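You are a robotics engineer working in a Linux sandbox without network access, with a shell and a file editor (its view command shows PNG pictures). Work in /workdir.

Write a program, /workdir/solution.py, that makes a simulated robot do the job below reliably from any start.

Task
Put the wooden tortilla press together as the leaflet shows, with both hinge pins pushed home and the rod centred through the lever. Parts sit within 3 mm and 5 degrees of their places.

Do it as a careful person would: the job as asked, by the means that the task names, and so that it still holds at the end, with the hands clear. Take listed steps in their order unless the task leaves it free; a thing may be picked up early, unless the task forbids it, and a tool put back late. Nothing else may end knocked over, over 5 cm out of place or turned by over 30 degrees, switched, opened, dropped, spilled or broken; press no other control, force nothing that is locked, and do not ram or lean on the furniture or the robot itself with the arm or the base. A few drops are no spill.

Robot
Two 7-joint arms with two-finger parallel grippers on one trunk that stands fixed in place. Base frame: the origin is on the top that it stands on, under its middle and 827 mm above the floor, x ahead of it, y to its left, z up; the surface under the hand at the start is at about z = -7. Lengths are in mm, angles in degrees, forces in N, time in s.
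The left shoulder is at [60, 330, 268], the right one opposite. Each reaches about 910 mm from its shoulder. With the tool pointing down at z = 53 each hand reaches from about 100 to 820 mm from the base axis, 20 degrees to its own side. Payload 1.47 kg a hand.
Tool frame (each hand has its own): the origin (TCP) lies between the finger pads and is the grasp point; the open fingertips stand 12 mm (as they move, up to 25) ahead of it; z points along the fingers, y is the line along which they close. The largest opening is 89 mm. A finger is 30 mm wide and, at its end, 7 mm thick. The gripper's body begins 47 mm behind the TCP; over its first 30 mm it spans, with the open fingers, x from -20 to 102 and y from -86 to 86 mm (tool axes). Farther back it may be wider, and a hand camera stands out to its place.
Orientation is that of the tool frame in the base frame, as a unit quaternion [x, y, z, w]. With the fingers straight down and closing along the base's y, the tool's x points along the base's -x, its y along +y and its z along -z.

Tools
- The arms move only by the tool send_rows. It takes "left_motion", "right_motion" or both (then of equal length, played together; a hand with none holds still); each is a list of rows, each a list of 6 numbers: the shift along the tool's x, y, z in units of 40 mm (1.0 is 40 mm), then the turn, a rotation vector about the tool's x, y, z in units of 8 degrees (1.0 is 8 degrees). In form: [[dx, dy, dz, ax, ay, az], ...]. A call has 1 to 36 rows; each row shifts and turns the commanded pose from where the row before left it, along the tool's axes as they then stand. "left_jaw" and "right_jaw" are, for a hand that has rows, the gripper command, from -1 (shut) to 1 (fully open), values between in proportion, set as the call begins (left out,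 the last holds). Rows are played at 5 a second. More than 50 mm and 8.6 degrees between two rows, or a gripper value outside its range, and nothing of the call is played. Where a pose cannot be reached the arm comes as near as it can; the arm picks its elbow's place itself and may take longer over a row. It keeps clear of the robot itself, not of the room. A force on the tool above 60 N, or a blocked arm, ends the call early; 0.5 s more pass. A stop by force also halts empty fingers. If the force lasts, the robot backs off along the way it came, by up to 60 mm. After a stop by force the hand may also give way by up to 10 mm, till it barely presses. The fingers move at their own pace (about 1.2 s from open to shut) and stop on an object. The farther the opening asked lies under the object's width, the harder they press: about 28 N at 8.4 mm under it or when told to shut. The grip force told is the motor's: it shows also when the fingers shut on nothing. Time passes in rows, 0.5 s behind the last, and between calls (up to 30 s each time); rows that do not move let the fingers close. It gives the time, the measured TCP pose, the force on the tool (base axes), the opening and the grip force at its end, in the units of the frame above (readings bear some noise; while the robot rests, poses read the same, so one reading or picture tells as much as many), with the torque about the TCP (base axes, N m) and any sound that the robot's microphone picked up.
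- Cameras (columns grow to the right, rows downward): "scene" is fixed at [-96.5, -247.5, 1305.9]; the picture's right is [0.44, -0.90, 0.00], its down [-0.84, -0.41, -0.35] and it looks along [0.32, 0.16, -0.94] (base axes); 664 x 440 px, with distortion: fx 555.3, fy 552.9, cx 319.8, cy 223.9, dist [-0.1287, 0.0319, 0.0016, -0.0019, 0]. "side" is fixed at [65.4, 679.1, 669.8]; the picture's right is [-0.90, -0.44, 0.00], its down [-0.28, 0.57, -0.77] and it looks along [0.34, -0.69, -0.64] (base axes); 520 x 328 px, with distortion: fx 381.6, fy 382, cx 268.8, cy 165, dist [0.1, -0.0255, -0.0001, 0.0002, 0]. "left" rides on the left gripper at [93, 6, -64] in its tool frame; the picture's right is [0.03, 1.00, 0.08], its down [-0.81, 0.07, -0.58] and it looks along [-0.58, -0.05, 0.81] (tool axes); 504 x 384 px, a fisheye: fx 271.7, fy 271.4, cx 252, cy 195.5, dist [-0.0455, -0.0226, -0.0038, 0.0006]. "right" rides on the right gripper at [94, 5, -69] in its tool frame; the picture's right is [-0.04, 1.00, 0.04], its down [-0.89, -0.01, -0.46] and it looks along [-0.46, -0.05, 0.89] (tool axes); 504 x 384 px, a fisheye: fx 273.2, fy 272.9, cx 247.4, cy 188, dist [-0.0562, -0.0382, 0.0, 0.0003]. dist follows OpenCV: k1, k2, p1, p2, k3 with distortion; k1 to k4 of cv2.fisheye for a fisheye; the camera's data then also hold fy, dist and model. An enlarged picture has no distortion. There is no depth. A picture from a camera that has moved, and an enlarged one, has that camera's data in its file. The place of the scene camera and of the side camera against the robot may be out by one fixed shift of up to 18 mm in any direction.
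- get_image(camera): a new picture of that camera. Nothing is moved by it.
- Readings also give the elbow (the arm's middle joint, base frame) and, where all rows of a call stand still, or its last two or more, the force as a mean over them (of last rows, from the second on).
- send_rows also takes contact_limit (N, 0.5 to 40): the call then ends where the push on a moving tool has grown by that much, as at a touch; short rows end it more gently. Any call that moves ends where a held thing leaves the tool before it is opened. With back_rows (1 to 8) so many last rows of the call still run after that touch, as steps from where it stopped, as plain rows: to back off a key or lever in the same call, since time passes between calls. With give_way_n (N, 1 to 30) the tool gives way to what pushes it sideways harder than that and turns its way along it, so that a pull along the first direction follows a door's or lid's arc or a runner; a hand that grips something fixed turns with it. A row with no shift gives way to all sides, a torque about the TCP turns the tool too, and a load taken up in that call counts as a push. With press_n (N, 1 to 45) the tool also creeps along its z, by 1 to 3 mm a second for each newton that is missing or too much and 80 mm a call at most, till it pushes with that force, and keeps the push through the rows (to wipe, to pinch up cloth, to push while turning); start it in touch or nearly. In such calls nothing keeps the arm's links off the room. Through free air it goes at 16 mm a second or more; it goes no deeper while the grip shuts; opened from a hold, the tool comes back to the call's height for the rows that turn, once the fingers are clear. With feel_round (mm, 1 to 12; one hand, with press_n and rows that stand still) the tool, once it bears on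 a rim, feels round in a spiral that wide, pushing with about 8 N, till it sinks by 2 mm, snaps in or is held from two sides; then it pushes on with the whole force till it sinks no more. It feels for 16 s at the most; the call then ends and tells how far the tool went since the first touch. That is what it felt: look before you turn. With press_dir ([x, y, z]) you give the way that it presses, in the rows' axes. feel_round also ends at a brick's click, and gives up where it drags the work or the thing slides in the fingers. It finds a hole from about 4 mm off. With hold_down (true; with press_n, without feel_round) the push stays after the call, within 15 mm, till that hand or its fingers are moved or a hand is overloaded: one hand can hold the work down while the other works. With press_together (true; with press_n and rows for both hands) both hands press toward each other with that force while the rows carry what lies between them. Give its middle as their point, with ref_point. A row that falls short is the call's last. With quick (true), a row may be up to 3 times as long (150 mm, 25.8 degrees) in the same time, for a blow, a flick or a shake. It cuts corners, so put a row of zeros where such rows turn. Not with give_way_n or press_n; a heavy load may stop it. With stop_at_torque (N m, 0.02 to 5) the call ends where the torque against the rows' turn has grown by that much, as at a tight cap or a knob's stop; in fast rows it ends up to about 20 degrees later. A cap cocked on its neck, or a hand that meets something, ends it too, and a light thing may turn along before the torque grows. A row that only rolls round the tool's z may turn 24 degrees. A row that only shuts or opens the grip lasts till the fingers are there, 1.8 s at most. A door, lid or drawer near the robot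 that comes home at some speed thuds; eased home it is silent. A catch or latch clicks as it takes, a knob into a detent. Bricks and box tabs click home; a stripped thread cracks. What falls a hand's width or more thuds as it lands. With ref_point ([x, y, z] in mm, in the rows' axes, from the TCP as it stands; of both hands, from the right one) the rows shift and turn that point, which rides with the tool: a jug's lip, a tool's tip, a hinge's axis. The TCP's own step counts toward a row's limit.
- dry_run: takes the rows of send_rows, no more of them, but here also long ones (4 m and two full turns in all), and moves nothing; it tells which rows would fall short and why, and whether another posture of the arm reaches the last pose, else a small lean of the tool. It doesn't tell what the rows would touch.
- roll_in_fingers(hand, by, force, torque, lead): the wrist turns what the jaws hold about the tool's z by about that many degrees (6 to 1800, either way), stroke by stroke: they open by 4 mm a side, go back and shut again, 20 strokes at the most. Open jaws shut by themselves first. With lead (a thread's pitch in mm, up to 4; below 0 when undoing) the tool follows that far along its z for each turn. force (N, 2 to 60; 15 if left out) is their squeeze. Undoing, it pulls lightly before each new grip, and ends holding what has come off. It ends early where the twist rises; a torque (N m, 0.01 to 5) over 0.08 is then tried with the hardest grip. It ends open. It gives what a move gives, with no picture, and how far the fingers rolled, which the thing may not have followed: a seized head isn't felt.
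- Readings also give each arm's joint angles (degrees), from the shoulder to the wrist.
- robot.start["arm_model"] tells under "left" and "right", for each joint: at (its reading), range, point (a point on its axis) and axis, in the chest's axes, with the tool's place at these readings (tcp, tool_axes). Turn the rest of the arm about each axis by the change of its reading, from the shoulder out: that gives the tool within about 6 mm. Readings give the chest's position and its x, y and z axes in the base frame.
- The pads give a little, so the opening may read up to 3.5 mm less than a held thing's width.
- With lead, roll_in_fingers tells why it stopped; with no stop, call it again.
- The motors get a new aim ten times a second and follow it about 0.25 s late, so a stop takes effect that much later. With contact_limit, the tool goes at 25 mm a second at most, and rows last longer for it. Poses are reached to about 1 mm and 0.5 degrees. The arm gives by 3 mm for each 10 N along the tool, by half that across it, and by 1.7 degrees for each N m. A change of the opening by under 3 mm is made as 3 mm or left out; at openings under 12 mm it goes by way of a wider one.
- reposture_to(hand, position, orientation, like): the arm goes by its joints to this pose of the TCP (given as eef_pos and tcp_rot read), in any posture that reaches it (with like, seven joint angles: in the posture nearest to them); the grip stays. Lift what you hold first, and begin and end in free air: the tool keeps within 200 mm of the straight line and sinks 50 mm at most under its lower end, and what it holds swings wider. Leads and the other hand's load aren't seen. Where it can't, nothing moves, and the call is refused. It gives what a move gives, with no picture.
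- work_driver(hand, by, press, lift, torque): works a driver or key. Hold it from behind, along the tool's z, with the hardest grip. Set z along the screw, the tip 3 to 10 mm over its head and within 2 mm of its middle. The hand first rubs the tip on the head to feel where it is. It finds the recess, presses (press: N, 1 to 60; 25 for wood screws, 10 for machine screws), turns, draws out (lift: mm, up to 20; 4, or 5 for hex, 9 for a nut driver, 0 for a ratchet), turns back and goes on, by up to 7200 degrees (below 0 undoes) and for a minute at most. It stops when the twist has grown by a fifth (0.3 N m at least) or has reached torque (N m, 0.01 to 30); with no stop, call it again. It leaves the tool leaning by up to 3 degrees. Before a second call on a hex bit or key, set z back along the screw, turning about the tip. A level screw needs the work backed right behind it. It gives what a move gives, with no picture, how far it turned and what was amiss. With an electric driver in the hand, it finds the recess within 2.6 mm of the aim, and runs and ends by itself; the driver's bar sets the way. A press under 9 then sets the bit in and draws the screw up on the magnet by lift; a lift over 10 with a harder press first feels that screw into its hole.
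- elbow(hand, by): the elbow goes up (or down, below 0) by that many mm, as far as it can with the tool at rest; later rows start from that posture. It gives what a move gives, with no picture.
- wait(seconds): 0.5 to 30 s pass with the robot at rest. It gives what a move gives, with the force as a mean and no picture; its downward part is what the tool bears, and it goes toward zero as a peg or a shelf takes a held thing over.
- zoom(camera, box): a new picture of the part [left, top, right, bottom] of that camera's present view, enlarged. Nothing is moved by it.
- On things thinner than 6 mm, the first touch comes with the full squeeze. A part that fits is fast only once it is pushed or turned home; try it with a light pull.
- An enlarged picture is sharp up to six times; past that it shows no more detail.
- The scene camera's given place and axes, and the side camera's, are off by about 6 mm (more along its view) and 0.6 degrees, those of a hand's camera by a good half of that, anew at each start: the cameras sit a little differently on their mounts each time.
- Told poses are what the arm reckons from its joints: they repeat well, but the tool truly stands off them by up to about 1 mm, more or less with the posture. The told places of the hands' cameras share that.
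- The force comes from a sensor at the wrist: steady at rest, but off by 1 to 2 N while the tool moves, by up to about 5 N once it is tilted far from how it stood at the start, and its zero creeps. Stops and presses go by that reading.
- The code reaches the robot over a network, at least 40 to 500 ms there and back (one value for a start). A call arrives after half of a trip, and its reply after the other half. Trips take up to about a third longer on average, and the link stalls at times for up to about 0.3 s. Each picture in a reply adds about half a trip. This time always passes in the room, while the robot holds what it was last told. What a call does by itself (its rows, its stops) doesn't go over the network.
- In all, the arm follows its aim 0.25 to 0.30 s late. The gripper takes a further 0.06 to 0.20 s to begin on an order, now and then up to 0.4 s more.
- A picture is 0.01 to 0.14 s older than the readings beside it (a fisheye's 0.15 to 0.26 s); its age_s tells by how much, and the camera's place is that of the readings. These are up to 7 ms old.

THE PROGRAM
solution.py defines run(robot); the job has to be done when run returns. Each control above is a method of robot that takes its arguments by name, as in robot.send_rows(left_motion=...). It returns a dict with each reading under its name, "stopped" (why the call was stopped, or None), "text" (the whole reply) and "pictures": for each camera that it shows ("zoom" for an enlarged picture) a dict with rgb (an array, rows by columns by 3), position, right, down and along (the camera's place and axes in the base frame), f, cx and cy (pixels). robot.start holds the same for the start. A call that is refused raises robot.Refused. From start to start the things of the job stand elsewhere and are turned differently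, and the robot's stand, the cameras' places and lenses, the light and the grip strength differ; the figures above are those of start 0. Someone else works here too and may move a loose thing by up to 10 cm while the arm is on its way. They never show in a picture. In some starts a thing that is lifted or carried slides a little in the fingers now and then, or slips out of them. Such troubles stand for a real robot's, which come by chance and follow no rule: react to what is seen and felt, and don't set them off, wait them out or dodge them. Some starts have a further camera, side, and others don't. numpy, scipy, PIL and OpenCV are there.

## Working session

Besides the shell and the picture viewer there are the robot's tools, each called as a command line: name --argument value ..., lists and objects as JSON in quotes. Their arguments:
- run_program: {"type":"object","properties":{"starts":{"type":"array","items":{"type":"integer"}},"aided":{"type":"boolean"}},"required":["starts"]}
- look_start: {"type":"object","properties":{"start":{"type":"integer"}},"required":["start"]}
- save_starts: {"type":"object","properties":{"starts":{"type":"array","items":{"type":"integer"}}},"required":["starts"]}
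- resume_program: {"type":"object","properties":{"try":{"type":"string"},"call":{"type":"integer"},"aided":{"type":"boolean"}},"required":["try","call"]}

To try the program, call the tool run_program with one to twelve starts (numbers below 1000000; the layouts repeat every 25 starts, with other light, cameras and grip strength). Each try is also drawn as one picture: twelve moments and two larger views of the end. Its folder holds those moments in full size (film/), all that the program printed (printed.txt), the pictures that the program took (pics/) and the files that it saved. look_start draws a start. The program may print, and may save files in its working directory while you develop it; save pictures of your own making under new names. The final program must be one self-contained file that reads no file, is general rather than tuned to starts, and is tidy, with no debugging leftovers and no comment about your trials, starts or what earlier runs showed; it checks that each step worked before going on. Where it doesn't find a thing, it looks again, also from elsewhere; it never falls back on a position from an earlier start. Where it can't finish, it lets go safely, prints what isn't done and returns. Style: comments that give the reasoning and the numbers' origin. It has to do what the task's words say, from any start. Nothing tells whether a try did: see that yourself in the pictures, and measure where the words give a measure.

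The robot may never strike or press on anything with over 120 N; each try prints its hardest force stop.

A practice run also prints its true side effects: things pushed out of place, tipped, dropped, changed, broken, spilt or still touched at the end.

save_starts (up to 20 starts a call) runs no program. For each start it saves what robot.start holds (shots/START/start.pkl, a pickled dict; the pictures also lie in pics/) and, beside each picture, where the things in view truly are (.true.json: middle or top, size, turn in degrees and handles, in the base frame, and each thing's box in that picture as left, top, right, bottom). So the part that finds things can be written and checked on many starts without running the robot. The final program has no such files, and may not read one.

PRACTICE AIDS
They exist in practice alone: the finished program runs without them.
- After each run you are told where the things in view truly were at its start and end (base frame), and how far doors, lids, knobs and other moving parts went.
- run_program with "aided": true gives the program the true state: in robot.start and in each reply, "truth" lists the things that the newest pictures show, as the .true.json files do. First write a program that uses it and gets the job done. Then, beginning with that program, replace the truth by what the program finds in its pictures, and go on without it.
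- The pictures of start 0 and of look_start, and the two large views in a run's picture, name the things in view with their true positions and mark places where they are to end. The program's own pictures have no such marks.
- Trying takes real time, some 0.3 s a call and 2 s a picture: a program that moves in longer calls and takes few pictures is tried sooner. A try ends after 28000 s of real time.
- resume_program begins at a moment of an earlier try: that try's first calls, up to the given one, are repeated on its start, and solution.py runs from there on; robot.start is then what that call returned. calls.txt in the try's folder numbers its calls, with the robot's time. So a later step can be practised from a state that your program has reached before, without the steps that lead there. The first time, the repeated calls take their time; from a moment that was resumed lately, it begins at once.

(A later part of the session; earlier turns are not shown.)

```bash
cd /workdir && wc -l src/*.py && ls runs | tail -15
```

```text
    88 src/a_geom.py
   333 src/b_shapes.py
    87 src/c_arm.py
   225 src/d_vision.py
   255 src/e_detect.py
   236 src/f_hand.py
   565 src/g_plan.py
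   540 src/h_job.py
  2329 total
032_start28
032_start5
032_start6
032_start9
033_start50
033_start51
033_start52
033_start53
033_start54
033_start55
033_start56
033_start57
033_start58
033_start60
033_start61
```

```bash
cd /workdir && cat src/h_job.py | head -520
```

```text
# ---------------------------------------------------------------------------
# The job
# ---------------------------------------------------------------------------

# Limits in mm sideways, mm in height (which is seen less well) and degrees; the task's are 3 mm and 5 degrees.
SEATED = np.array([1.7, 2.5, 3.5])  # for a part that has just been put in
IN_PLACE = np.array([2.4, 3, 4.5])  # later on, when the others have shifted it in its play
MOST_MOVES, MOST_SETBACKS = 24, 10  # for each step of the leaflet


def landmarks(things, near=None, within=np.inf):
    """Some points on things' edges as seen from above, and the radius of a ball round them."""
    T = things[0].T
    points = carry(T, Group(things).outline(carry(inv(T), T[:3, 3] + 500 * Z))[:, :3])
    if near is not None:
        points = points[np.linalg.norm(points - near, axis=1) < within]
    points = points[::max(1, len(points) // 60)]
    return points, ball(points, 25)[1]


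def seat_mouth(goal, part):
    """The point of a part at its goal, in its own frame, where it has to fit closely."""
    boxes = part.shape.boxes
    if part.kind == "plate":
        return boxes[1].mean(0)
    if part.kind == "lever":
        return np.array([0, boxes[0, 0, 1] + 13, 0])
    way = unit(goal.run)
    return way * (reach(part.shape, way) + 8) - goal.run


class Job:
    def __init__(self, robot):
        self.robot = robot
        self.hands = [Hand(robot, name) for name in HANDS]
        self.bench = Bench(self.hands)
        self.hand = self.hands[0]  # the one at work
        self.held = None  # the part in its fingers, with the pose at which it lay
        self.unseen = None  # a part that has been moved and not looked at since
        self.lost = True  # whether the bench has to be surveyed before the next move
        self.suspect = False  # whether the mounted parts have to be inspected before the next move
        self.moves, self.setbacks = Counter(), Counter()  # by the kind of part that was due
        self.surveyed = None  # where the base lay at the last survey
        self.asides = itertools.cycle((0, 35, -30))  # no survey repeats the places of the one before

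    # -- getting about ------------------------------------------------------

    def swing(self, hand, q):
        """Go to a posture; tells whether there was a way."""
        try:
            if np.abs(q - hand.q).max() > 12 or max(gap(hand.T, hand.arm.tool_at(q))) > 2:
                for posture in Route(self.bench, hand, q).postures():
                    hand.swing(posture)
        except NoWay:
            note("  NOWAY", hand.name, hand.q.round(), q.round(), traceback.format_exc()[-40:-1])  # dev
            return False
        return True

    def go_above(self, path, load):
        """Swing to above the first pose of a path, in a posture that suits all of it."""
        bench, hand = self.bench, self.hand
        above = bench.aloft(hand, path[0], load)
        for postures, _ in itertools.islice(bench.postures(hand, [above] + path, bench.solids()), 4):
            if self.swing(hand, postures[0]) and hand.reaches(path):
                return postures
        hand.refused.append(above)
        raise NoWay("out of reach")

    def rise(self, hand):
        above = self.bench.aloft(hand, hand.aim, hand.load)
        if above[2, 3] > hand.aim[2, 3] + 3:
            hand.glide(above)

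    def lift(self):
        """Lift the load; where there is room, slanting away from the table's edge, lest it fall over that."""
        bench, hand = self.bench, self.hand
        inward = bench.inward(hand.aim[:3, 3])
        path = list(np.linspace(raised(hand.aim, 8), pose(at=inward) @ bench.aloft(hand, hand.aim, hand.load), 16))
        solids = np.concatenate([hand.solids(T, hand.width, hand.load) for T in path])
        if np.linalg.norm(inward) > 20 and clearance(solids, bench.solids(), 5) > 4 and hand.reaches(path[::15]):
            hand.glide(path[0])
            hand.glide(path[-1])
        self.rise(hand)

    def use(self, hand):
        """Let one hand have the table to itself: the other waits out to its side."""
        def park(hand):
            self.rise(hand)
            return self.swing(hand, hand.parked)

        other = self.bench.other(hand)
        if not park(other) and not (park(hand) and park(other)):  # it may be hemmed in
            raise NoWay("an arm cannot get out of the way")
        self.hand = hand

    # -- looking ------------------------------------------------------------

    def overview(self, hand, aside):
        """Views of a hand's half of the table from 400 mm, overlapping by two thirds. The far
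        row is seen leaning outward and the near row inward, which keeps the arm within its reach."""
        self.use(hand)
        views = []
        for row, (x, tilt) in enumerate(((210, 8), (375, 0), (540, -12))):
            for y in (360, 220, 75)[::(-1) ** row]:
                target = np.array([x + aside, hand.side * (y - aside), 0])
                T = turn(Y, tilt) @ turn(X, -8 * hand.side) @ turn(Z, 90 * hand.side) @ DOWN
                T[:3, 3] = target - T[:3, :3] @ (400 * turn(Y, -18)[:3, 2] + hand.mount[:3, 3])
                postures, _ = self.bench.posture(hand, [T], self.bench.solids())
                if postures is not None and self.swing(hand, postures[0]):
                    hand.jaws(Hand.OPEN)
                    hand.rest()
                    if not hand.calibrated:
                        hand.calibrate()
                    views += hand.views(target, 225)
        return views

    def survey(self):
        """Find everything on the table anew; what is missing is looked for from other places too."""
        overviews = []
        for _ in range(2):
            aside = next(self.asides)
            overviews += [self.overview(hand, aside) for hand in (self.hand, self.bench.other(self.hand))]
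            keep_survey(self, overviews)  # dev
            missing = Stocktaking(self.bench, overviews).run()
            note("SURVEY", len(overviews), "missing", missing)  # dev
            if not missing:
                break
        if set(missing) - set(KIT):
            raise Lost(f"the {missing[0]} is nowhere to be seen")
        self.lost, self.unseen, self.surveyed = False, None, self.bench.base.T

    def look(self, points, radius, liked, without):
        """Views of some points from two well-spaced places."""
        hand, views = self.hand, []
        for _ in range(2):
            places = self.bench.viewpoints(hand, points, radius, liked, [view.T[:3, 3] for view in views],
                                           self.bench.things(without))
            if not any(self.swing(hand, q) for q in itertools.islice(places, 8)):
                raise Lost("no place to look from")
            hand.jaws(Hand.OPEN)
            hand.rest()
            views += hand.views(ball(points)[0], radius)
        return views

    def refit(self, part, views, doubt=3.0, guesses=(), seat=None):
        """Correct a part's pose from views, trying other `guesses` of it too. Heights are told poorly
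        from above, so a part that fits about as well when level with its `seat` is taken to be so."""
        others, length = self.bench.things([part]), np.ptp(part.shape.boxes, axis=(0, 1)).max()

        def attempt(T, doubt):
            return fit_firmly(part.shape, T, views,
                              freedom(T, pose(), (doubt, doubt, 0.7), np.array([20, 20, 60 * doubt]) / length),
                              freedom(T, pose(), doubt, 70 * doubt / length), others)

        found = max((attempt(T, doubt) for T in [part.T, *guesses]),  # a lever's bore, if on top, is plain to see
                    key=lambda f: f.score - 0.04 * abs(f.T[2, 0]) * (part.kind == "lever"))
        if part.kind in ROUND:
            slid = attempt(lengthwise(part.shape, found.T, views, others), 1.0 if part.kind == "rod" else 3.0)
            found = slid if part.kind == "rod" or slid.score > found.score else found
        if seat:
            T, play = self.bench.lodged(part.kind, found.T, seat), 0.6 * (part.kind == "rod")
            if part.kind in ROUND:
                T = self.bench.lodged(part.kind, lengthwise(part.shape, T, views, others), seat)
            level = fit(part.shape, T, views, freedom(T, T, (1.2, 1.2, play), (0, play, 70 / length + play)), others)
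            note("  level", round(level.score, 2), offset(T, level.T), "free", round(found.score, 2), offset(T, found.T))  # dev
            found = level if level.score > found.score - 0.1 else found
        note("refit", part.kind, len(views), round(found.score, 2), round(found.paint, 2), offset(part.T, found.T))  # dev
        show("refit", views, [part.at(found.T)], others)  # dev
        if found.score < FOUND or found.paint < PAINTED - 0.6 * (found.score > 0.6):  # glare may wash it out
            self.bench.doubted.append(part.at(part.T))
            raise Lost(f"the {part.kind} is not where it was")
        part.T = end_for_end(part.shape, found.T, views, others) if "post" in part.kind else upright(part.kind, found.T)

    def refit_press(self, views, about, doubt=3.0):
        """Correct the pose of the base, and all that is mounted on it, from views. As the parts
        shift in their play, the base alone has the last word where two views show it."""
        bench = self.bench

        def attempt(things, doubt):
            T = bench.base.T
            height = doubt / 2 if len(views) > 1 else 0.15  # one view hardly tells it
            return fit(Group(things), T, views, freedom(T, pose(), (doubt, doubt, height), (0, 0, doubt / 4)),
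                       bench.things(things), carry(inv(T), about), most=450)

        found = attempt(bench.press, doubt)
        note("refit press", len(views), round(found.score, 2), offset(pose(bench.base.T[:3, :3], about), found.T @ inv(bench.base.T) @ pose(bench.base.T[:3, :3], about)))  # dev
        show("press", views, [t.at(found.T @ inv(bench.base.T) @ t.T) for t in bench.press], bench.things(bench.press))  # dev
        if found.score < FOUND - 0.1:
            raise Lost("the base is not where it was")
        bench.put_press(found.T)
        found = attempt([bench.base], 1.2)
        if len(views) > 1 and found.score > FOUND:
            note("  base alone", round(found.score, 2), offset(bench.base.T, found.T))  # dev
            bench.put_press(found.T)
        self.lost |= gap(self.surveyed, bench.base.T)[0] > 5  # the board and all on it may have slid along

    def glance(self, mouth):
        """With a load in hand, refit the press from the part of it that the camera sees nearest to a point."""
        bench, hand = self.bench, self.hand
        eye, T = (hand.T @ hand.mount)[:3, 3], bench.base.T
        points = carry(T, Group(bench.press).outline(carry(inv(T), eye))[::8, :3])
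        points = points[~hidden(points, eye, hand.in_sight(hand.T))]
        points = points[[hand.window(hand.T, point, 8)[1] > 0.99 for point in points]]
        distances = np.linalg.norm(points - mouth, axis=1)
        points = points[distances < distances.min(initial=np.inf) + 60]
        note("  glance", len(points))  # dev
        views = hand.views(*ball(points, 15)) if len(points) > 10 else []
        if views:
            self.refit_press(views, mouth, 1.2)

    def refit_load(self):
        """See how the part sits in the fingers, and tell whether that is still about as it was
        taken. The pads let it sag along their plane and swing about their middle."""
        hand, load = self.hand, self.hand.load
        hand.rest()
        points = carry(hand.T @ load.T, load.shape.outline(carry(inv(load.T), hand.mount[:3, 3]))[:, :3])
        views = hand.views(*((carry(hand.T, (45, 0, 25)), 100) if load.kind in FLAT else ball(points, 14)))
        if load.kind in FLAT:
            views += hand.views(carry(hand.T, (-50, 0, 10)), 80)
        for view in views:
            view.T, view.near = hand.mount, [gripper_in_sight(pose(), hand.width + 1)]
        pads, plumb = shift(z=15), turn(Y, np.degrees(np.arctan2(-hand.T[2, 0], -hand.T[2, 2])))
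        shape = ByItsEnds(load.shape) if load.kind == "rod" else load.shape
        tight = ((0.7, 0.4, 0.3), (0.2, 0.2, 0.5)) if load.kind in ROUND else ((0.3, 0.2, 0.3), 0.2)

        def attempt(swing, sag):
            # One view tells distance poorly, so the pose from the grasp stands unless the part has slid.
            T = pose(at=sag * plumb[:3, 2]) @ pads @ turn(Y, swing) @ inv(pads) @ load.T
            return fit_firmly(shape, T, views, freedom(T, pose(), *tight, 0.7),
                              freedom(T, plumb, (0.7, 0.4, 3), (0.5, 0.8 if load.kind in ROUND else 3, 0.7), 0.7),
                              about=carry(inv(T), pads[:3, 3]), tolerance=0.4, most=400)

        found = attempt(0, 0)
        if found.score < FOUND + 0.15:
            found = max([found] + [attempt(swing, sag) for swing in range(-32, 33, 8) for sag in (2, 8)],
                        key=lambda f: f.score - gap(f.T, load.T)[1] / 300)
        note("in hand", load.kind, round(found.score, 2), round(found.size, 3), offset(pads, found.T @ inv(load.T) @ pads))  # dev
        show("hand", views, [load.at(found.T)], [])  # dev
        steady = found.score > FOUND - 0.1 and gap(found.T, load.T)[1] < 10
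        if found.score > FOUND - 0.1:
            load.T = found.T
        return steady

    def check(self, part):
        """See where a part has come to lie, and against the base if it was put into a seat."""
        bench, seat = self.bench, self.bench.seat_of(part)
        self.use(self.hand)
        points, radius = landmarks([part])
        views = self.look(points, max(radius, 80), self.hand.aim, [part])
        guesses = []
        if seat:
            self.refit_press(views, part.T[:3, 3])
            T = bench.lodged(part.kind, part.T, seat)
            guesses = [lengthwise(part.shape, T, views, bench.things([part])) if part.kind in ROUND else T]
        self.refit(part, views, guesses=guesses, seat=seat)
        self.unseen = None
        note("SEEN", part.kind, seat and bench.misfit(part, seat))  # dev

    # -- handling -----------------------------------------------------------

    def take(self, move):
        bench, hand, part, grasp = self.bench, move.hand, move.part, move.grasp
        planned = part.T
        views = self.look(*landmarks([part]), part.T @ grasp.T, [part])
        twins = [turn(X, 180)] * ("post" in part.kind) + [turn(Y, 90), turn(Y, -90)] * (part.kind == "lever")
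        self.refit(part, views, guesses=[part.T @ twin for twin in twins])  # from far off they look alike
        if max(gap(nearest_form(part.kind, planned, part.T), part.T)) > 4:
            raise Trouble(f"the {part.kind} lies otherwise than thought")
        pick = part.T @ grasp.T
        hand.jaws(move.opening)
        self.go_above([pick], part.at(inv(grasp.T)))
        over = extent(part.solids())[1] + 12 - extent(placed(pick, finger_boxes(move.opening)))[0]
        hand.lower(backed(pick, over))
        hand.rest()
        last = hand.views(carry(pick, (0, 0, 15)), 55)
        self.refit(part, views + last, 1.0)
        if Evidence(part.shape, part.T, last, 5, bench.things([part])).score(0.9)[0] < FOUND / 2:
            raise Lost(f"the {part.kind} has been moved")
        pick = part.T @ grasp.T
        hand.glide(backed(pick, over - 7))
        hand.lower(pick)
        hand.jaws(0)
        if not -4 < hand.width - grasp.width < 2:
            hand.jaws(move.opening)
            raise Lost(f"the fingers missed the {part.kind}")
        # The pads centre the part between them; in their plane it stays where it was.
        hand.load = part.at(nudge(offset(hand.T, pick) * [1, 0, 1, 0, 1, 0]) @ inv(grasp.T))
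        hand.load_width, self.held = hand.width, part
        bench.loose.remove(part)

    def let_go(self):
        hand, part = self.hand, self.held
        part.T = upright(part.kind, hand.T @ hand.load.T)
        hand.load, self.unseen = None, part
        self.bench.loose.append(part)
        hand.jaws(hand.width + 10)
        hand.glide(backed(hand.aim, 35))
        self.rise(hand)

    @contextlib.contextmanager
    def held_down(self, goal, postures):
        """A pin takes 6 to 14 N and the press slides at about 6, so meanwhile the other
        hand presses it down, giving way sideways so as not to drag it."""
        if goal.seat.kind != "pin":
            yield
            return
        helper = self.bench.other(self.hand)
        helper.jaws(0)
        for _, q, T in itertools.islice(Planner(self.bench, []).brace(self.hand, goal, postures), 8):
            if self.swing(helper, q) and helper.reaches([T]):
                break
        else:
            self.hand.refused.append(self.hand.arm.tool_at(postures[0]))
            raise NoWay("the other hand cannot hold the press")
        note("BRACE", helper.name, T[:3, 3], round(lean(T)))  # dev
        helper.lower(raised(T, 8))
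        helper.press(-Z, 38, 17, give_way_n=2, hold_down=True)
        try:
            if abs(helper.T[2, 3] - T[2, 3]) > 5:
                raise Lost("the other hand missed the press")
            yield
        finally:
            helper.press(-Z, 1, 10, give_way_n=2)
            self.use(self.hand)

    def insert(self, goal, feeling):
        """Move the load along the last stretch to its goal; tells whether it went in."""
        hand, kind = self.hand, self.held.kind
        way, length = unit(goal.run), np.linalg.norm(goal.run)
        start, mouth, inside, end = (goal.T @ pose(at=by * way) @ inv(hand.load.T)
                                     for by in (-length, 4 - length, 14 - length, 0 if kind == "rod" else 2))
        forward = goal.T[:3, :3] @ way

        def advance(aside):
            if kind == "pin":  # from 9 mm in it is fast, and can be pushed on from behind
                return hand.drive(end, 17) < length - 15
            if kind == "rod":  # once through the post, so is the rod
                return hand.coax(end, 2.5) or (hand.T - start)[:3, 3] @ forward > 30
            for limit in (4, 8, 12):  # passing a chamfer may take more than the first
                hand.glide(aside @ end, 8, contact_limit=limit)
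                if (end - hand.T)[:3, 3] @ forward < 5.5:
                    return True
            return False

        # Plate and lever have a millimetre to spare on either side, no chamfer, and tilt in the fingers
        # from about 5 N on. So they touch lightly here and there till they pass.
        for by in (0, 1.3, -1.3, 2.6, -2.6) if kind in FLAT else (0,):
            aside = pose(at=by * goal.T[:3, 0])
            hand.glide(aside @ mouth)
            if kind in FLAT:
                hand.glide(aside @ inside, 3, contact_limit=2)
            if not hand.stopped and advance(aside):
                return True
            if feeling and "post" in kind:  # the other parts would be levered out of the fingers
                hand.press(forward, 8, 2, feel_round=5)
                if advance(pose(at=(hand.T - mouth)[:3, 3] * (1, 1, 0))):
                    return True
            hand.glide(aside @ mouth, 15)
        hand.glide(start, 15)
        return False

    def transfer(self, move):
        """Bring a part to its goal. A seat is looked at beforehand, while the hand is free to turn."""
        bench, hand, part, goal = self.bench, move.hand, move.part, move.goal
        if not goal.seat:
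            if not hand.load:
                self.take(move)
                self.lift()
            return self.set_down(goal)
        on_base, mouth = inv(bench.base.T) @ goal.T, carry(goal.T, seat_mouth(goal, part))
        views = self.look(*landmarks(bench.press, mouth, 110 if part.kind == "plate" else 60),
                          way_in(goal)[0] @ move.grasp.T, bench.press)
        self.refit_press(views, mouth)
        self.take(move)
        if bench.locked(part) or part.kind in FLAT and (bench.misfit(part, goal.seat) < (7, 2.5, 5)).all():  # a shove
            hand.glide(bench.base.T @ on_base @ inv(hand.load.T), 4, contact_limit=4)
            return self.let_go()
        self.lift()

        def aim(at_seat=True):
            if not self.refit_load():
                raise Trouble(f"the {part.kind} has turned in the fingers")
            if at_seat:
                self.glance(mouth)
            return goal._replace(T=bench.base.T @ on_base)

        postures = self.go_above([T @ inv(hand.load.T) for T in way_in(goal)], hand.load)
        goal = aim()
        hand.lower(way_in(goal)[0] @ inv(hand.load.T))
        with self.held_down(goal, postures):
            for feeling in (False, True):
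                if self.insert(aim(part.kind != "plate"), feeling):  # the plate now hides its seat
                    return self.let_go()
            self.rise(hand)
            raise Trouble(f"the {part.kind} does not go in")

    def set_down(self, goal):
        hand = self.hand
        self.go_above([T @ inv(hand.load.T) for T in way_in(goal)], hand.load)
        self.refit_load()
        T = goal.T @ inv(hand.load.T)
        hand.glide(self.bench.aloft(hand, T, hand.load))
        hand.glide(raised(T, 12), 25, contact_limit=6)
        hand.glide(raised(T, -4), 6, contact_limit=4)
        self.let_go()

    def push(self, move):
        """Push a part that is stuck in its bore on with the shut fingers; a pin, till its head bears."""
        hand, part, goal = self.hand, move.part, move.goal
        start, _, end = path = [T @ move.grasp.T for T in way_in(goal)]
        forward = goal.T[:3, 0] * np.sign(goal.run[0])
        hand.jaws(0)
        with self.held_down(goal, self.go_above(path, part.at(inv(move.grasp.T)))):
            self.unseen = part
            hand.glide(start, 20, contact_limit=3)
            if hand.stopped:
                raise Trouble(f"the fingers came down on the {part.kind}")
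            if part.kind == "pin":
                home = hand.drive(pose(at=3 * forward) @ end, 26) < 7
            else:  # the rod's end clings to the fingers, which lift it into line within 8 mm, lest it jam
                lined_up = pose(at=min(0, 15 - (end - start)[:3, 3] @ forward) * forward) @ end
                hand.glide(pose(at=6.5 * forward) @ start, 5, contact_limit=2)
                home = hand.coax(lined_up, 3) and (gap(lined_up, end)[0] < 0.5 or hand.coax(end, 3))
            part.T = pose(at=-max(0, (end - hand.T)[:3, 3] @ forward) * forward) @ goal.T
            hand.glide(pose(at=-6 * forward) @ hand.aim)
            self.rise(hand)
        if not home:
            raise Trouble(f"the {part.kind} sticks")

    # -- the leaflet's steps ------------------------------------------------

    def leniency(self, part):
        """A misfit that many moves do not mend is rather in the measurement."""
        return np.clip(0.25 * (self.moves[part.kind] - self.setbacks[part.kind] - 3 * KIT[part.kind]), 0, 1.5)

    def empty(self, seats):
        """The seats that are not filled yet. Loose parts found seated join the press."""
        bench = self.bench
        for part, seat in itertools.product(list(bench.loose), seats):
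            if part.kind == seat.kind and (bench.misfit(part, seat) < SEATED + self.leniency(part)).all():
                bench.loose.remove(part)
                bench.press.append(part)
        return [seat for seat in seats if not any(bench.engaged(part, seat) for part in bench.press)]

    def make(self, move):
        note("MOVE", move.part.kind, move.hand.name, round(move.cost, 2), (move.part.T @ move.grasp.T)[:3, 3], "->", move.goal.T[:3, 3], bool(move.goal.seat), "lean", round(lean(move.part.T @ move.grasp.T)), round(lean(move.goal.T @ move.grasp.T)), move.grasp.T[:3, 3], move.grasp.T[:3, 0], move.opening)  # dev
        self.use(move.hand)
        if not move.grasp.width:
            self.push(move)
        else:
            self.transfer(move)

    def inspect(self):
        """Measure every mounted part; what has left its place counts as loose again."""
        bench, views = self.bench, []
        self.use(self.hand)
        for y in (110, -110):
            points, radius = landmarks(bench.press, carry(bench.base.T, (0, y, 40)), 115)
            views += self.look(points, radius, self.hand.aim, bench.press)
        self.refit_press(views, bench.base.T[:3, 3])
        for part in bench.press[1:]:
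            seat = bench.seat_of(part)
            bench.press.remove(part)  # if it is not found, the survey will look for it
            self.refit(part, views, 1.5, seat=seat)
            note("SEEN finally", part.kind, bench.misfit(part, seat))  # dev
            in_place = (bench.misfit(part, seat) < IN_PLACE + self.leniency(part)).all()
            (bench.press if in_place else bench.loose).append(part)
        self.suspect = False

    def work(self):
        """Move by move through the leaflet, starting afresh from what the cameras show after each setback."""
        due = "base"
        while self.moves[due] <= MOST_MOVES:
            try:
                for hand in self.hands:
                    hand.rest()
                    self.rise(hand)
                whim = 0.5 * max(0, self.setbacks[due] - 1)
                if self.hand.load:  # it would be in the camera's way
                    self.make(Planner(self.bench, [], whim).put_back(self.hand, self.held))
                if self.lost:
                    self.survey()
                if self.unseen:
                    self.check(self.unseen)
                self.suspect |= not self.undone()
                if self.suspect:
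                    self.inspect()
                if not self.undone():
                    return
                if self.lost:
                    continue
                seats, *_ = self.undone().values()
                whim, due = whim * (seats[0].kind == due), seats[0].kind
                self.moves[due] += 1
                self.make(Planner(self.bench, seats, whim).next_move())
            except Trouble as trouble:
                note("TROUBLE", repr(trouble))  # dev
                self.setbacks[due] += 1
                self.lost |= isinstance(trouble, Lost)
                self.suspect = self.setbacks[due] % 3 == 0
                if self.setbacks[due] > MOST_SETBACKS:
                    raise
        raise Trouble(f"the {due} does not get to its place")

    def withdraw(self):
        """Leave with empty hands, clear of the work. A load for which no place can be
        planned is lowered where it is, till it bears."""
        hand = self.hand
        with contextlib.suppress(Trouble):
            if hand.load:
                self.rise(hand)
                self.set_down(Planner(self.bench, []).put_back(hand, self.held).goal)
        with contextlib.suppress(Trouble):
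            if hand.load:
                lowest = extent(hand.solids(hand.aim, hand.width, hand.load))[0]
                hand.glide(raised(hand.aim, self.bench.table - lowest - 3), 25, contact_limit=4)
                self.let_go()
        for hand in self.hands:
```

```bash
cd /workdir && sed -n 520,560p src/h_job.py; cat src/g_plan.py | head -330
```

```text
        for hand in self.hands:
            with contextlib.suppress(Trouble):
                self.rise(hand)

    def undone(self):
        """The steps that are not done, each with its empty seats."""
        steps = leaflet_steps(self.bench.scale)
        return {step: empty for step, seats in steps.items() if (empty := self.empty(seats))}


def run(robot):
    job = Job(robot)
    try:
        try:
            job.work()
        finally:
            job.withdraw()
    except (Trouble, robot.Refused) as trouble:
        print("Gave up:", trouble)
        print("Not done:", "; ".join(job.undone()) or "the last check of the finished press")
    note("DONE", list(job.undone()))  # dev


# ---------------------------------------------------------------------------
# Where parts belong, and how to hold them
# ---------------------------------------------------------------------------

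class Seat:
    """A part's place in the base's frame; it goes in along its own axis `way`, by `depth` mm."""

    def __init__(self, kind, T, way, depth):
        self.kind, self.T, self.way, self.depth = kind, T, way, depth


Grasp = namedtuple("Grasp", "T width cost")  # the tool in the part's frame; width 0 is a push
Goal = namedtuple("Goal", "T run seat")  # where a part is left, and its last stretch in its own frame
Move = namedtuple("Move", "cost hand part grasp opening goal")

STEEPEST = 62  # picking with more of a lean, the cable box would touch the table
HEADROOM = 135  # the finished press stands 114 mm above the table


def leaflet_steps(s):
    """The leaflet's steps 2 to 7 (step 1 is the base, which lies ready)."""
    def pair(kind, x, y, z, way, depth):
        return [Seat(kind, shift(side * x * s, y * s, z * s) @ turn(Z, 90 + 90 * side), way, depth * s)
                for side in (-1, 1)]

    def single(kind, y, z, way, depth):
        return pair(kind, 0, y, z, way, depth)[:1]

    return {"short posts in the wide-set mortises": pair("short post", 68, 110.5, 21, -Z, 18),
            "plate between the short posts": single("plate", 20.9, 38, -Z, 30),
            "hinge pins pushed home": pair("pin", 64.5, 110.5, 28.3, X, 48),
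            "tall posts in the close-set mortises": pair("tall post", 22.75, -112, 43, -Z, 18),
            "lever between the tall posts": single("lever", -2, 72, -Z, 28),
            "rod centred through the lever": single("rod", -112, 72.2, X, 79.8)}


def symmetries(kind):
    """Turns of a part that leave it looking the same."""
    flips = (0,) if kind in ("base", "plate", "lever", "pin") else (0, 180)
    rolls = range(-60, 61, 15) if kind in ROUND else (0,)
    return [turn(Z, flip) @ turn(X, roll) for flip in flips for roll in rolls]


def nearest_form(kind, wanted, T):
    """Of the poses that look the same as `wanted`, the one nearest to T."""
    best = max((wanted @ S for S in symmetries(kind)), key=lambda P: np.trace(P[:3, :3].T @ T[:3, :3]))
    return best @ turn(X, offset(best, T)[3]) if kind in ROUND else best


def droop(kind, out):
    """By how many degrees a part hangs down in its bore when it is so far out of its seat. The rod
    tips once its middle is outside the post, which begins at 33 mm, as far as its play allows."""
    return np.clip((abs(out) - 34) / 4, 0, 4) * np.sign(out) * (kind == "rod")


def reach(shape, way):
    """How far a shape reaches from its origin along one of its own directions."""
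    return extent(placed(pose(), shape.boxes), way)[1]


def holds(part):
    """Where a part can be pinched: the box between the pads, the spot aimed at, a cost, and
    planes (normal, least distance) that the fingertips must not cross."""
    boxes, up = part.shape.boxes, part.T[2, :3]
    face = boxes[2 * (part.kind == "plate")]
    floor = -reach(part.shape, -up)

    def line(cylinder):
        """A cylinder touches the pads along a line, which has to lie 2.5 mm inside them."""
        return box((cylinder[0, 0] + 3, cylinder[1, 0]), cylinder[1, 1], 2.5)

    if part.kind == "pin":
        # Best with the pads short of the head's inner face: then it goes home in one push.
        neck, (rest,) = face[1, 0], resting_poses("pin", part.shape)
        ground = rest[2, :3], 1.5 - rest[2, 3]
        return [(line(face), (neck - 12, 0, 3.5), 0, [ground, (-X, 1.5 - neck)]),
                (line(face), (neck - 2, 0, 6), 0.5, [ground]),
                *[(line(boxes[1]), (neck + x, 0, 6), 1, [ground, (X, neck + 3)]) for x in (12, 28)]]
    if part.kind == "rod":
        # Off the middle, so that more of it goes in, yet between its cradles; else it lies flat.
        return [(line(face), (side * x, 0, 4), cost, limits) for side in (-1, 1)
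                for xs, cost, limits in (((4, 7, 10), 0, []), ((5, 22), 2, [(up, floor + 1)])) for x in xs]
    limits = [(up, floor + 2.5), (Z, face[0, 2] + 3)]
    if part.kind == "plate":
        return [(face, face.mean(0), 0, limits)]
    if part.kind == "lever":
        return [(face, (0, y, 0), abs(y) / 25, limits) for y in range(-76, 77, 19)]
    if up[2] < -0.7:  # a post on its head is laid on one of its sides next
        return [(face, (0, 0, 6), 0, [limits[0]] + [(side, 1 - reach(part.shape, side)) for side in (X, -X, Y, -Y)])]
    top = face[1, 2] - 12
    return [(face, (0, 0, z), (top - z) / 100, limits) for z in np.arange(top, face[0, 2] + 15, -22)]


def grasps(part, step):
    """Ways to pinch a part as it lies, with the tool leaning by multiples of `step` degrees."""
    yaws = (0, 90, 180, 270) if "post" in part.kind else (90, 270) if part.kind == "lever" else (0, 180)
    rolls = [turn(X, by) for by in np.arange(-30, 31, step) if part.kind in ROUND or not by]
    rolls += [turn(Y, 90)] * (part.kind == "lever")
    for (face, spot, cost, limits), yaw, roll, pitch in itertools.product(holds(part), yaws, rolls,
                                                                          np.arange(-180, 180, step)):
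        G = roll @ turn(Z, yaw) @ DOWN @ turn(Y, pitch)
        if lean(part.T @ G) > STEEPEST:
            continue
        across = np.abs(G[:3, 1]).argmax()
        width = face[1, across] - face[0, across]
        x, y, z = G[:3, :3].T
        tip = spot + 11 * z - ((spot - face.mean(0)) @ y) * y
        for normal, least in 3 * limits:
            short = least - (tip @ normal - 15.3 * abs(x @ normal) - (width / 2 + 12) * abs(y @ normal))
            way = unit(normal - (normal @ y) * y)
            tip = tip + way * max(short, 0) / max(way @ normal, 0.1)
        G[:3, 3] = tip - fingertip(width) * z
        touching = np.stack(np.meshgrid(*(face[:, i].mean() if i == across else np.linspace(*face[:, i], 40)
                                          for i in range(3))), -1)
        on_pad = (np.abs((touching - tip) @ x) < 15) & (np.abs((touching - tip) @ z + 19.5) < 19.5)
        share = on_pad.mean() * np.diff(face, axis=0).prod() / width / (70 if part.kind in ROUND else 600)  # mm²
        if share > 0.3:
            # A pin that slides back under its push should slide into the pads, not out at their tips.
            yield Grasp(G, width, cost + 2 * max(0, 1 - share) + 4 * max(0, -z[0]) * (part.kind == "pin"))


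def pushes(part, way):
    """Ways to set the side of the shut fingers, 7 mm above their tips, behind a round part."""
    for yaw, roll, pitch in itertools.product((0, 180), range(-30, 31, 15), range(-30, 31, 15)):
        G = turn(X, roll) @ turn(Z, yaw) @ DOWN @ turn(Y, pitch)
        G[:3, 3] = -way * (reach(part.shape, -way) + 15.3 / np.cos(np.radians(pitch))) - (fingertip(0) - 7) * G[:3, 2]
        yield Grasp(G, 0, (pitch / 25) ** 2)


def way_in(goal):
    """A part's poses from the start of its run to where it is left."""
    return [goal.T @ pose(at=-share * goal.run) for share in (1, 0.5, 0)]


# ---------------------------------------------------------------------------
# Free space: postures, routes and viewpoints
# ---------------------------------------------------------------------------

def between_arms(first, second):
    """What is left between two arms' bulks beyond the robot's own margin of about 20 mm, up to 15 mm."""
    (balls, solids), (other_balls, other_solids) = first, second
    return min((cdist(balls[:, :3], other_balls[:, :3]) - balls[:, 3:] - other_balls[:, 3]).min(),
               from_balls(solids, other_balls) - 4, from_balls(other_solids, balls) - 4,
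               clearance(solids, other_solids, 35) - 20)


class Bench:
    """What is known of the table and the things on it, and the room that they leave."""

    def __init__(self, hands):
        self.hands = hands
        self.table, self.scale, self.shapes = -7.0, 1.0, make_shapes(1.0)
        self.fixed, self.press, self.loose = [], [], []  # press: the base, then what is mounted
        self.at_first = [], []  # the views of the first survey, and the things that they showed
        self.doubted = []  # parts that a close look did not find, or that lay where no hand gets
        # The robot's own mast, and the round columns of its arms on their square plates.
        self.trunk = placed(pose(), np.array([box(32, 32, (0, 900)), box(62, 62, (0, 40))] + [
            box(x, y, (-30, top)) + (*hand.shoulder[:2], 0) for hand in hands
            for x, y, top in ((66, 40, 330), (40, 66, 330), (66, 66, 1))]))
        self.parked = {self.other(hand): hand.bulk(hand.parked) for hand in hands}

    @property
    def base(self):
        return self.press[0]

    def other(self, hand):
        return self.hands[hand is self.hands[0]]

    def things(self, without=()):
        return [t for t in self.fixed + self.press + self.loose if t not in without]

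    def solids(self, without=()):
        table = placed(shift(z=self.table), np.array([box((-100, 1100), 500, (-40, 0))]))
        return np.concatenate([table, self.trunk] + [t.solids() for t in self.things(without)])

    def put_press(self, T):
        change = T @ inv(self.base.T)
        for thing in self.press:
            thing.T = change @ thing.T

    def seats(self):
        return [seat for seats in leaflet_steps(self.scale).values() for seat in seats]

    def from_seat(self, part, seat):
        return offset(nearest_form(part.kind, self.base.T @ seat.T, part.T), part.T)

    def misfit(self, part, seat):
        """How far a part is from a seat: sideways, in height, and in degrees."""
        step = self.from_seat(part, seat)
        return np.array([np.linalg.norm(step[:2]), abs(step[2]), np.linalg.norm(step[3:])])

    def engaged(self, part, seat):
        """Whether a part is somewhere on its way into a seat."""
        if part.kind != seat.kind:
            return False
        step = self.from_seat(part, seat)
        along = step[:3] @ seat.way
        return abs(along) < seat.depth - 2 and np.linalg.norm(step[:3] - along * seat.way) < 9 \
            and np.linalg.norm(step[3:]) < 15

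    def seat_of(self, part):
        return next((seat for seat in self.seats() if self.engaged(part, seat)), None)

    def locked(self, part):
        """Whether a pin or the rod has been put through a part."""
        return any(t.kind in ROUND and self.seat_of(t) and clearance(t.solids(), part.solids()) < -2
                   for t in self.things([part]))

    def lodged(self, kind, T, seat):
        """The pose in which a part that is at about T would rest in a seat; a round one may stick out."""
        home = nearest_form(kind, self.base.T @ seat.T, upright(kind, T))
        out = offset(home, T)[0] * (kind in ROUND)
        mouth = np.sign(out) * 33 * self.scale
        return home @ shift(mouth) @ turn(Y, droop(kind, out / self.scale)) @ shift(out - mouth)

    def aloft(self, hand, T, load=None):
        """The pose straight above T at which the hand and its load pass over everything."""
        return raised(T, self.table + HEADROOM - extent(hand.solids(T, 30, load))[0])

    def inward(self, point):
        """The shortest way from a point to over the board's middle part. The table ends with the board."""
        board, = [t for t in self.fixed if t.kind == "board"]
        along = carry(inv(board.T), point)[0]
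        return (np.clip(along, -270, 270) - along) * board.T[:3, 0]

    def postures(self, hand, path, obstacles):
        """The series of postures for a path of tool poses that leave the arm room, each with its cost."""
        if any(max(gap(path[0], T)) < 5 for T in hand.refused):
            return
        for postures, cost in hand.arm.solve(path, hand.q):
            if min(clearance(hand.forearm(q), obstacles) for q in postures) > 3:
                room = between_arms(hand.bulk(postures), self.parked[hand])
                if room > -10:  # the robot mostly allows that much less than is reckoned here
                    yield postures, cost + (max(0, 4 - room) / 5) ** 2

    def posture(self, hand, path, obstacles):
        return next(self.postures(hand, path, obstacles), (None, np.inf))

    def viewpoints(self, hand, points, radius, liked, eyes, others):
        """Postures, with the tool near the `liked` pose, from which the camera sees most of the points,
        and sees them from another side than the earlier `eyes` did; the best first."""
        target, _ = ball(points)
        heading = np.degrees(np.arctan2(-liked[0, 1], liked[1, 1]))
        stances = [liked] + [turn(Z, heading + yaw) @ DOWN @ tilt for yaw in (0, -45, 45, -90, 90, 180)
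                             for tilt in (pose(), turn(Y, 20), turn(X, 20), turn(X, -20))]
        options = [self.aloft(hand, liked)]
        for stance, u, v in itertools.product(stances, (-0.35, 0, 0.35), (-0.45, -0.15, 0.15)):
            T = self.aloft(hand, stance)
            camera = T @ hand.mount
            ray = camera[:3, :3] @ unit(np.array([u, v, 1]))
            if ray[2] < -0.5:
                distance = max((target[2] - camera[2, 3]) / ray[2], radius / 0.55)
                options.append(pose(at=target - distance * ray - camera[:3, 3]) @ T)

        def merit(T):
            eye = (T @ hand.mount)[:3, 3]
            seen = 1 - hidden(points, eye, [gripper_in_sight(T, Hand.OPEN), *others]).mean()
            seen *= hand.window(T, target, radius)[1]
            apart = min([35] + [angle(eye - target, e - target) for e in eyes]) / 35
            distance, twist = gap(liked, T)
            return seen * (1 + 2 * apart) - (max(0, angle(eye - target, Z) - 30) / 25) ** 2 - distance / 1500 - twist / 250

        obstacles = self.solids()
        for T in sorted(options, key=merit, reverse=True):
            if clearance(hand.solids(T, Hand.OPEN), obstacles, 16) > 15:
                postures, cost = self.posture(hand, [T], obstacles)
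                if cost < 4 and between_arms(hand.bulk(postures, Hand.OPEN), self.parked[hand]) > 5:
                    yield postures[0]


class Route:
    """Finds the postures to pass so that an arm's swing meets nothing."""

    STEPS = np.array([4, 4, 4, 4, 7, 7, 12])  # degrees of each joint that move the hand by about 40 mm
    random = np.random.default_rng(0)

    def __init__(self, bench, hand, end):
        other = bench.other(hand)
        self.bench, self.hand, self.end = bench, hand, end
        self.obstacles, self.other = bench.solids(), other.bulk(other.q, other.width)
        wanted = 15, 12, HEADROOM, -15, 0  # but the way need not be much better than its ends
        self.least = np.min([wanted, self.margins(hand.q), self.margins(end)], 0) - (2, 3, 12, 15, 25)

    def margins(self, q):
        """The room to things and to the other arm, the height, how upright the tool is, and how far in its load."""
        bench, hand, T = self.bench, self.hand, self.hand.arm.tool_at(q)
        solids = hand.solids(T, hand.width, hand.load)
        return (clearance(np.r_[solids, hand.forearm(q)], self.obstacles, 15),
                between_arms(hand.bulk(q, hand.width), self.other), extent(solids)[0] - bench.table,
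                -lean(T), -np.linalg.norm(bench.inward(T[:3, 3])) if hand.load else 0)

    def advance(self, first, last):
        """The posture up to which the way from one to another is free. The robot refuses a
        swing that strays by about 200 mm from the straight line, or sags by 50."""
        path = np.linspace(first, last, int((np.abs(last - first) / self.STEPS).max()) + 2)
        tcp = self.hand.arm.forward(path)[0][:, :3, 3]
        for k in range(1, len(path)):
            strays = np.linalg.norm(tcp[:k + 1] - np.linspace(tcp[0], tcp[k], k + 1), axis=1).max() > 150
            if strays or tcp[:k, 2].min() < tcp[[0, k], 2].min() - 35 or (self.margins(path[k]) < self.least).any():
                return path[k - 1]
        return last

    def somewhere(self, first, last, spread):
        """A free posture at random, about the straight way between two."""
        arm = self.hand.arm
        for _ in range(30):
            q = first + self.random.random() * (last - first) + spread * self.STEPS * self.random.normal(size=7)
            T = arm.tool_at(q)
            T = max(T, raised(self.bench.aloft(self.hand, T, self.hand.load), 25), key=lambda T: T[2, 3])
            (q,), (reached,) = arm.toward(q[None], T, 8)
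            if reached and arm.allows(q) and (self.margins(q) >= self.least).all():
                return q
        return first

    def grown(self):
        """Ways grow from both ends, one toward a random posture near the stretch that is
        blocked and the other after it, till they meet."""
        start, end = self.hand.q, self.end
        blocked = self.advance(start, end), self.advance(end, start)
        onward, backward = trees = [[start]], [[end]]
        for k in range(300):
            aim = self.somewhere(*blocked, min(0.3 + k / 10, 5))
            for tree in trees[::(-1) ** k]:
                way = min(tree, key=lambda way: np.linalg.norm((way[-1] - aim) / self.STEPS))
                aim = self.advance(way[-1], aim)
                tree.append(way + [aim])
            if onward[-1][-1] is backward[-1][-1]:
                if k > 20: note("  route took", k)  # dev
```

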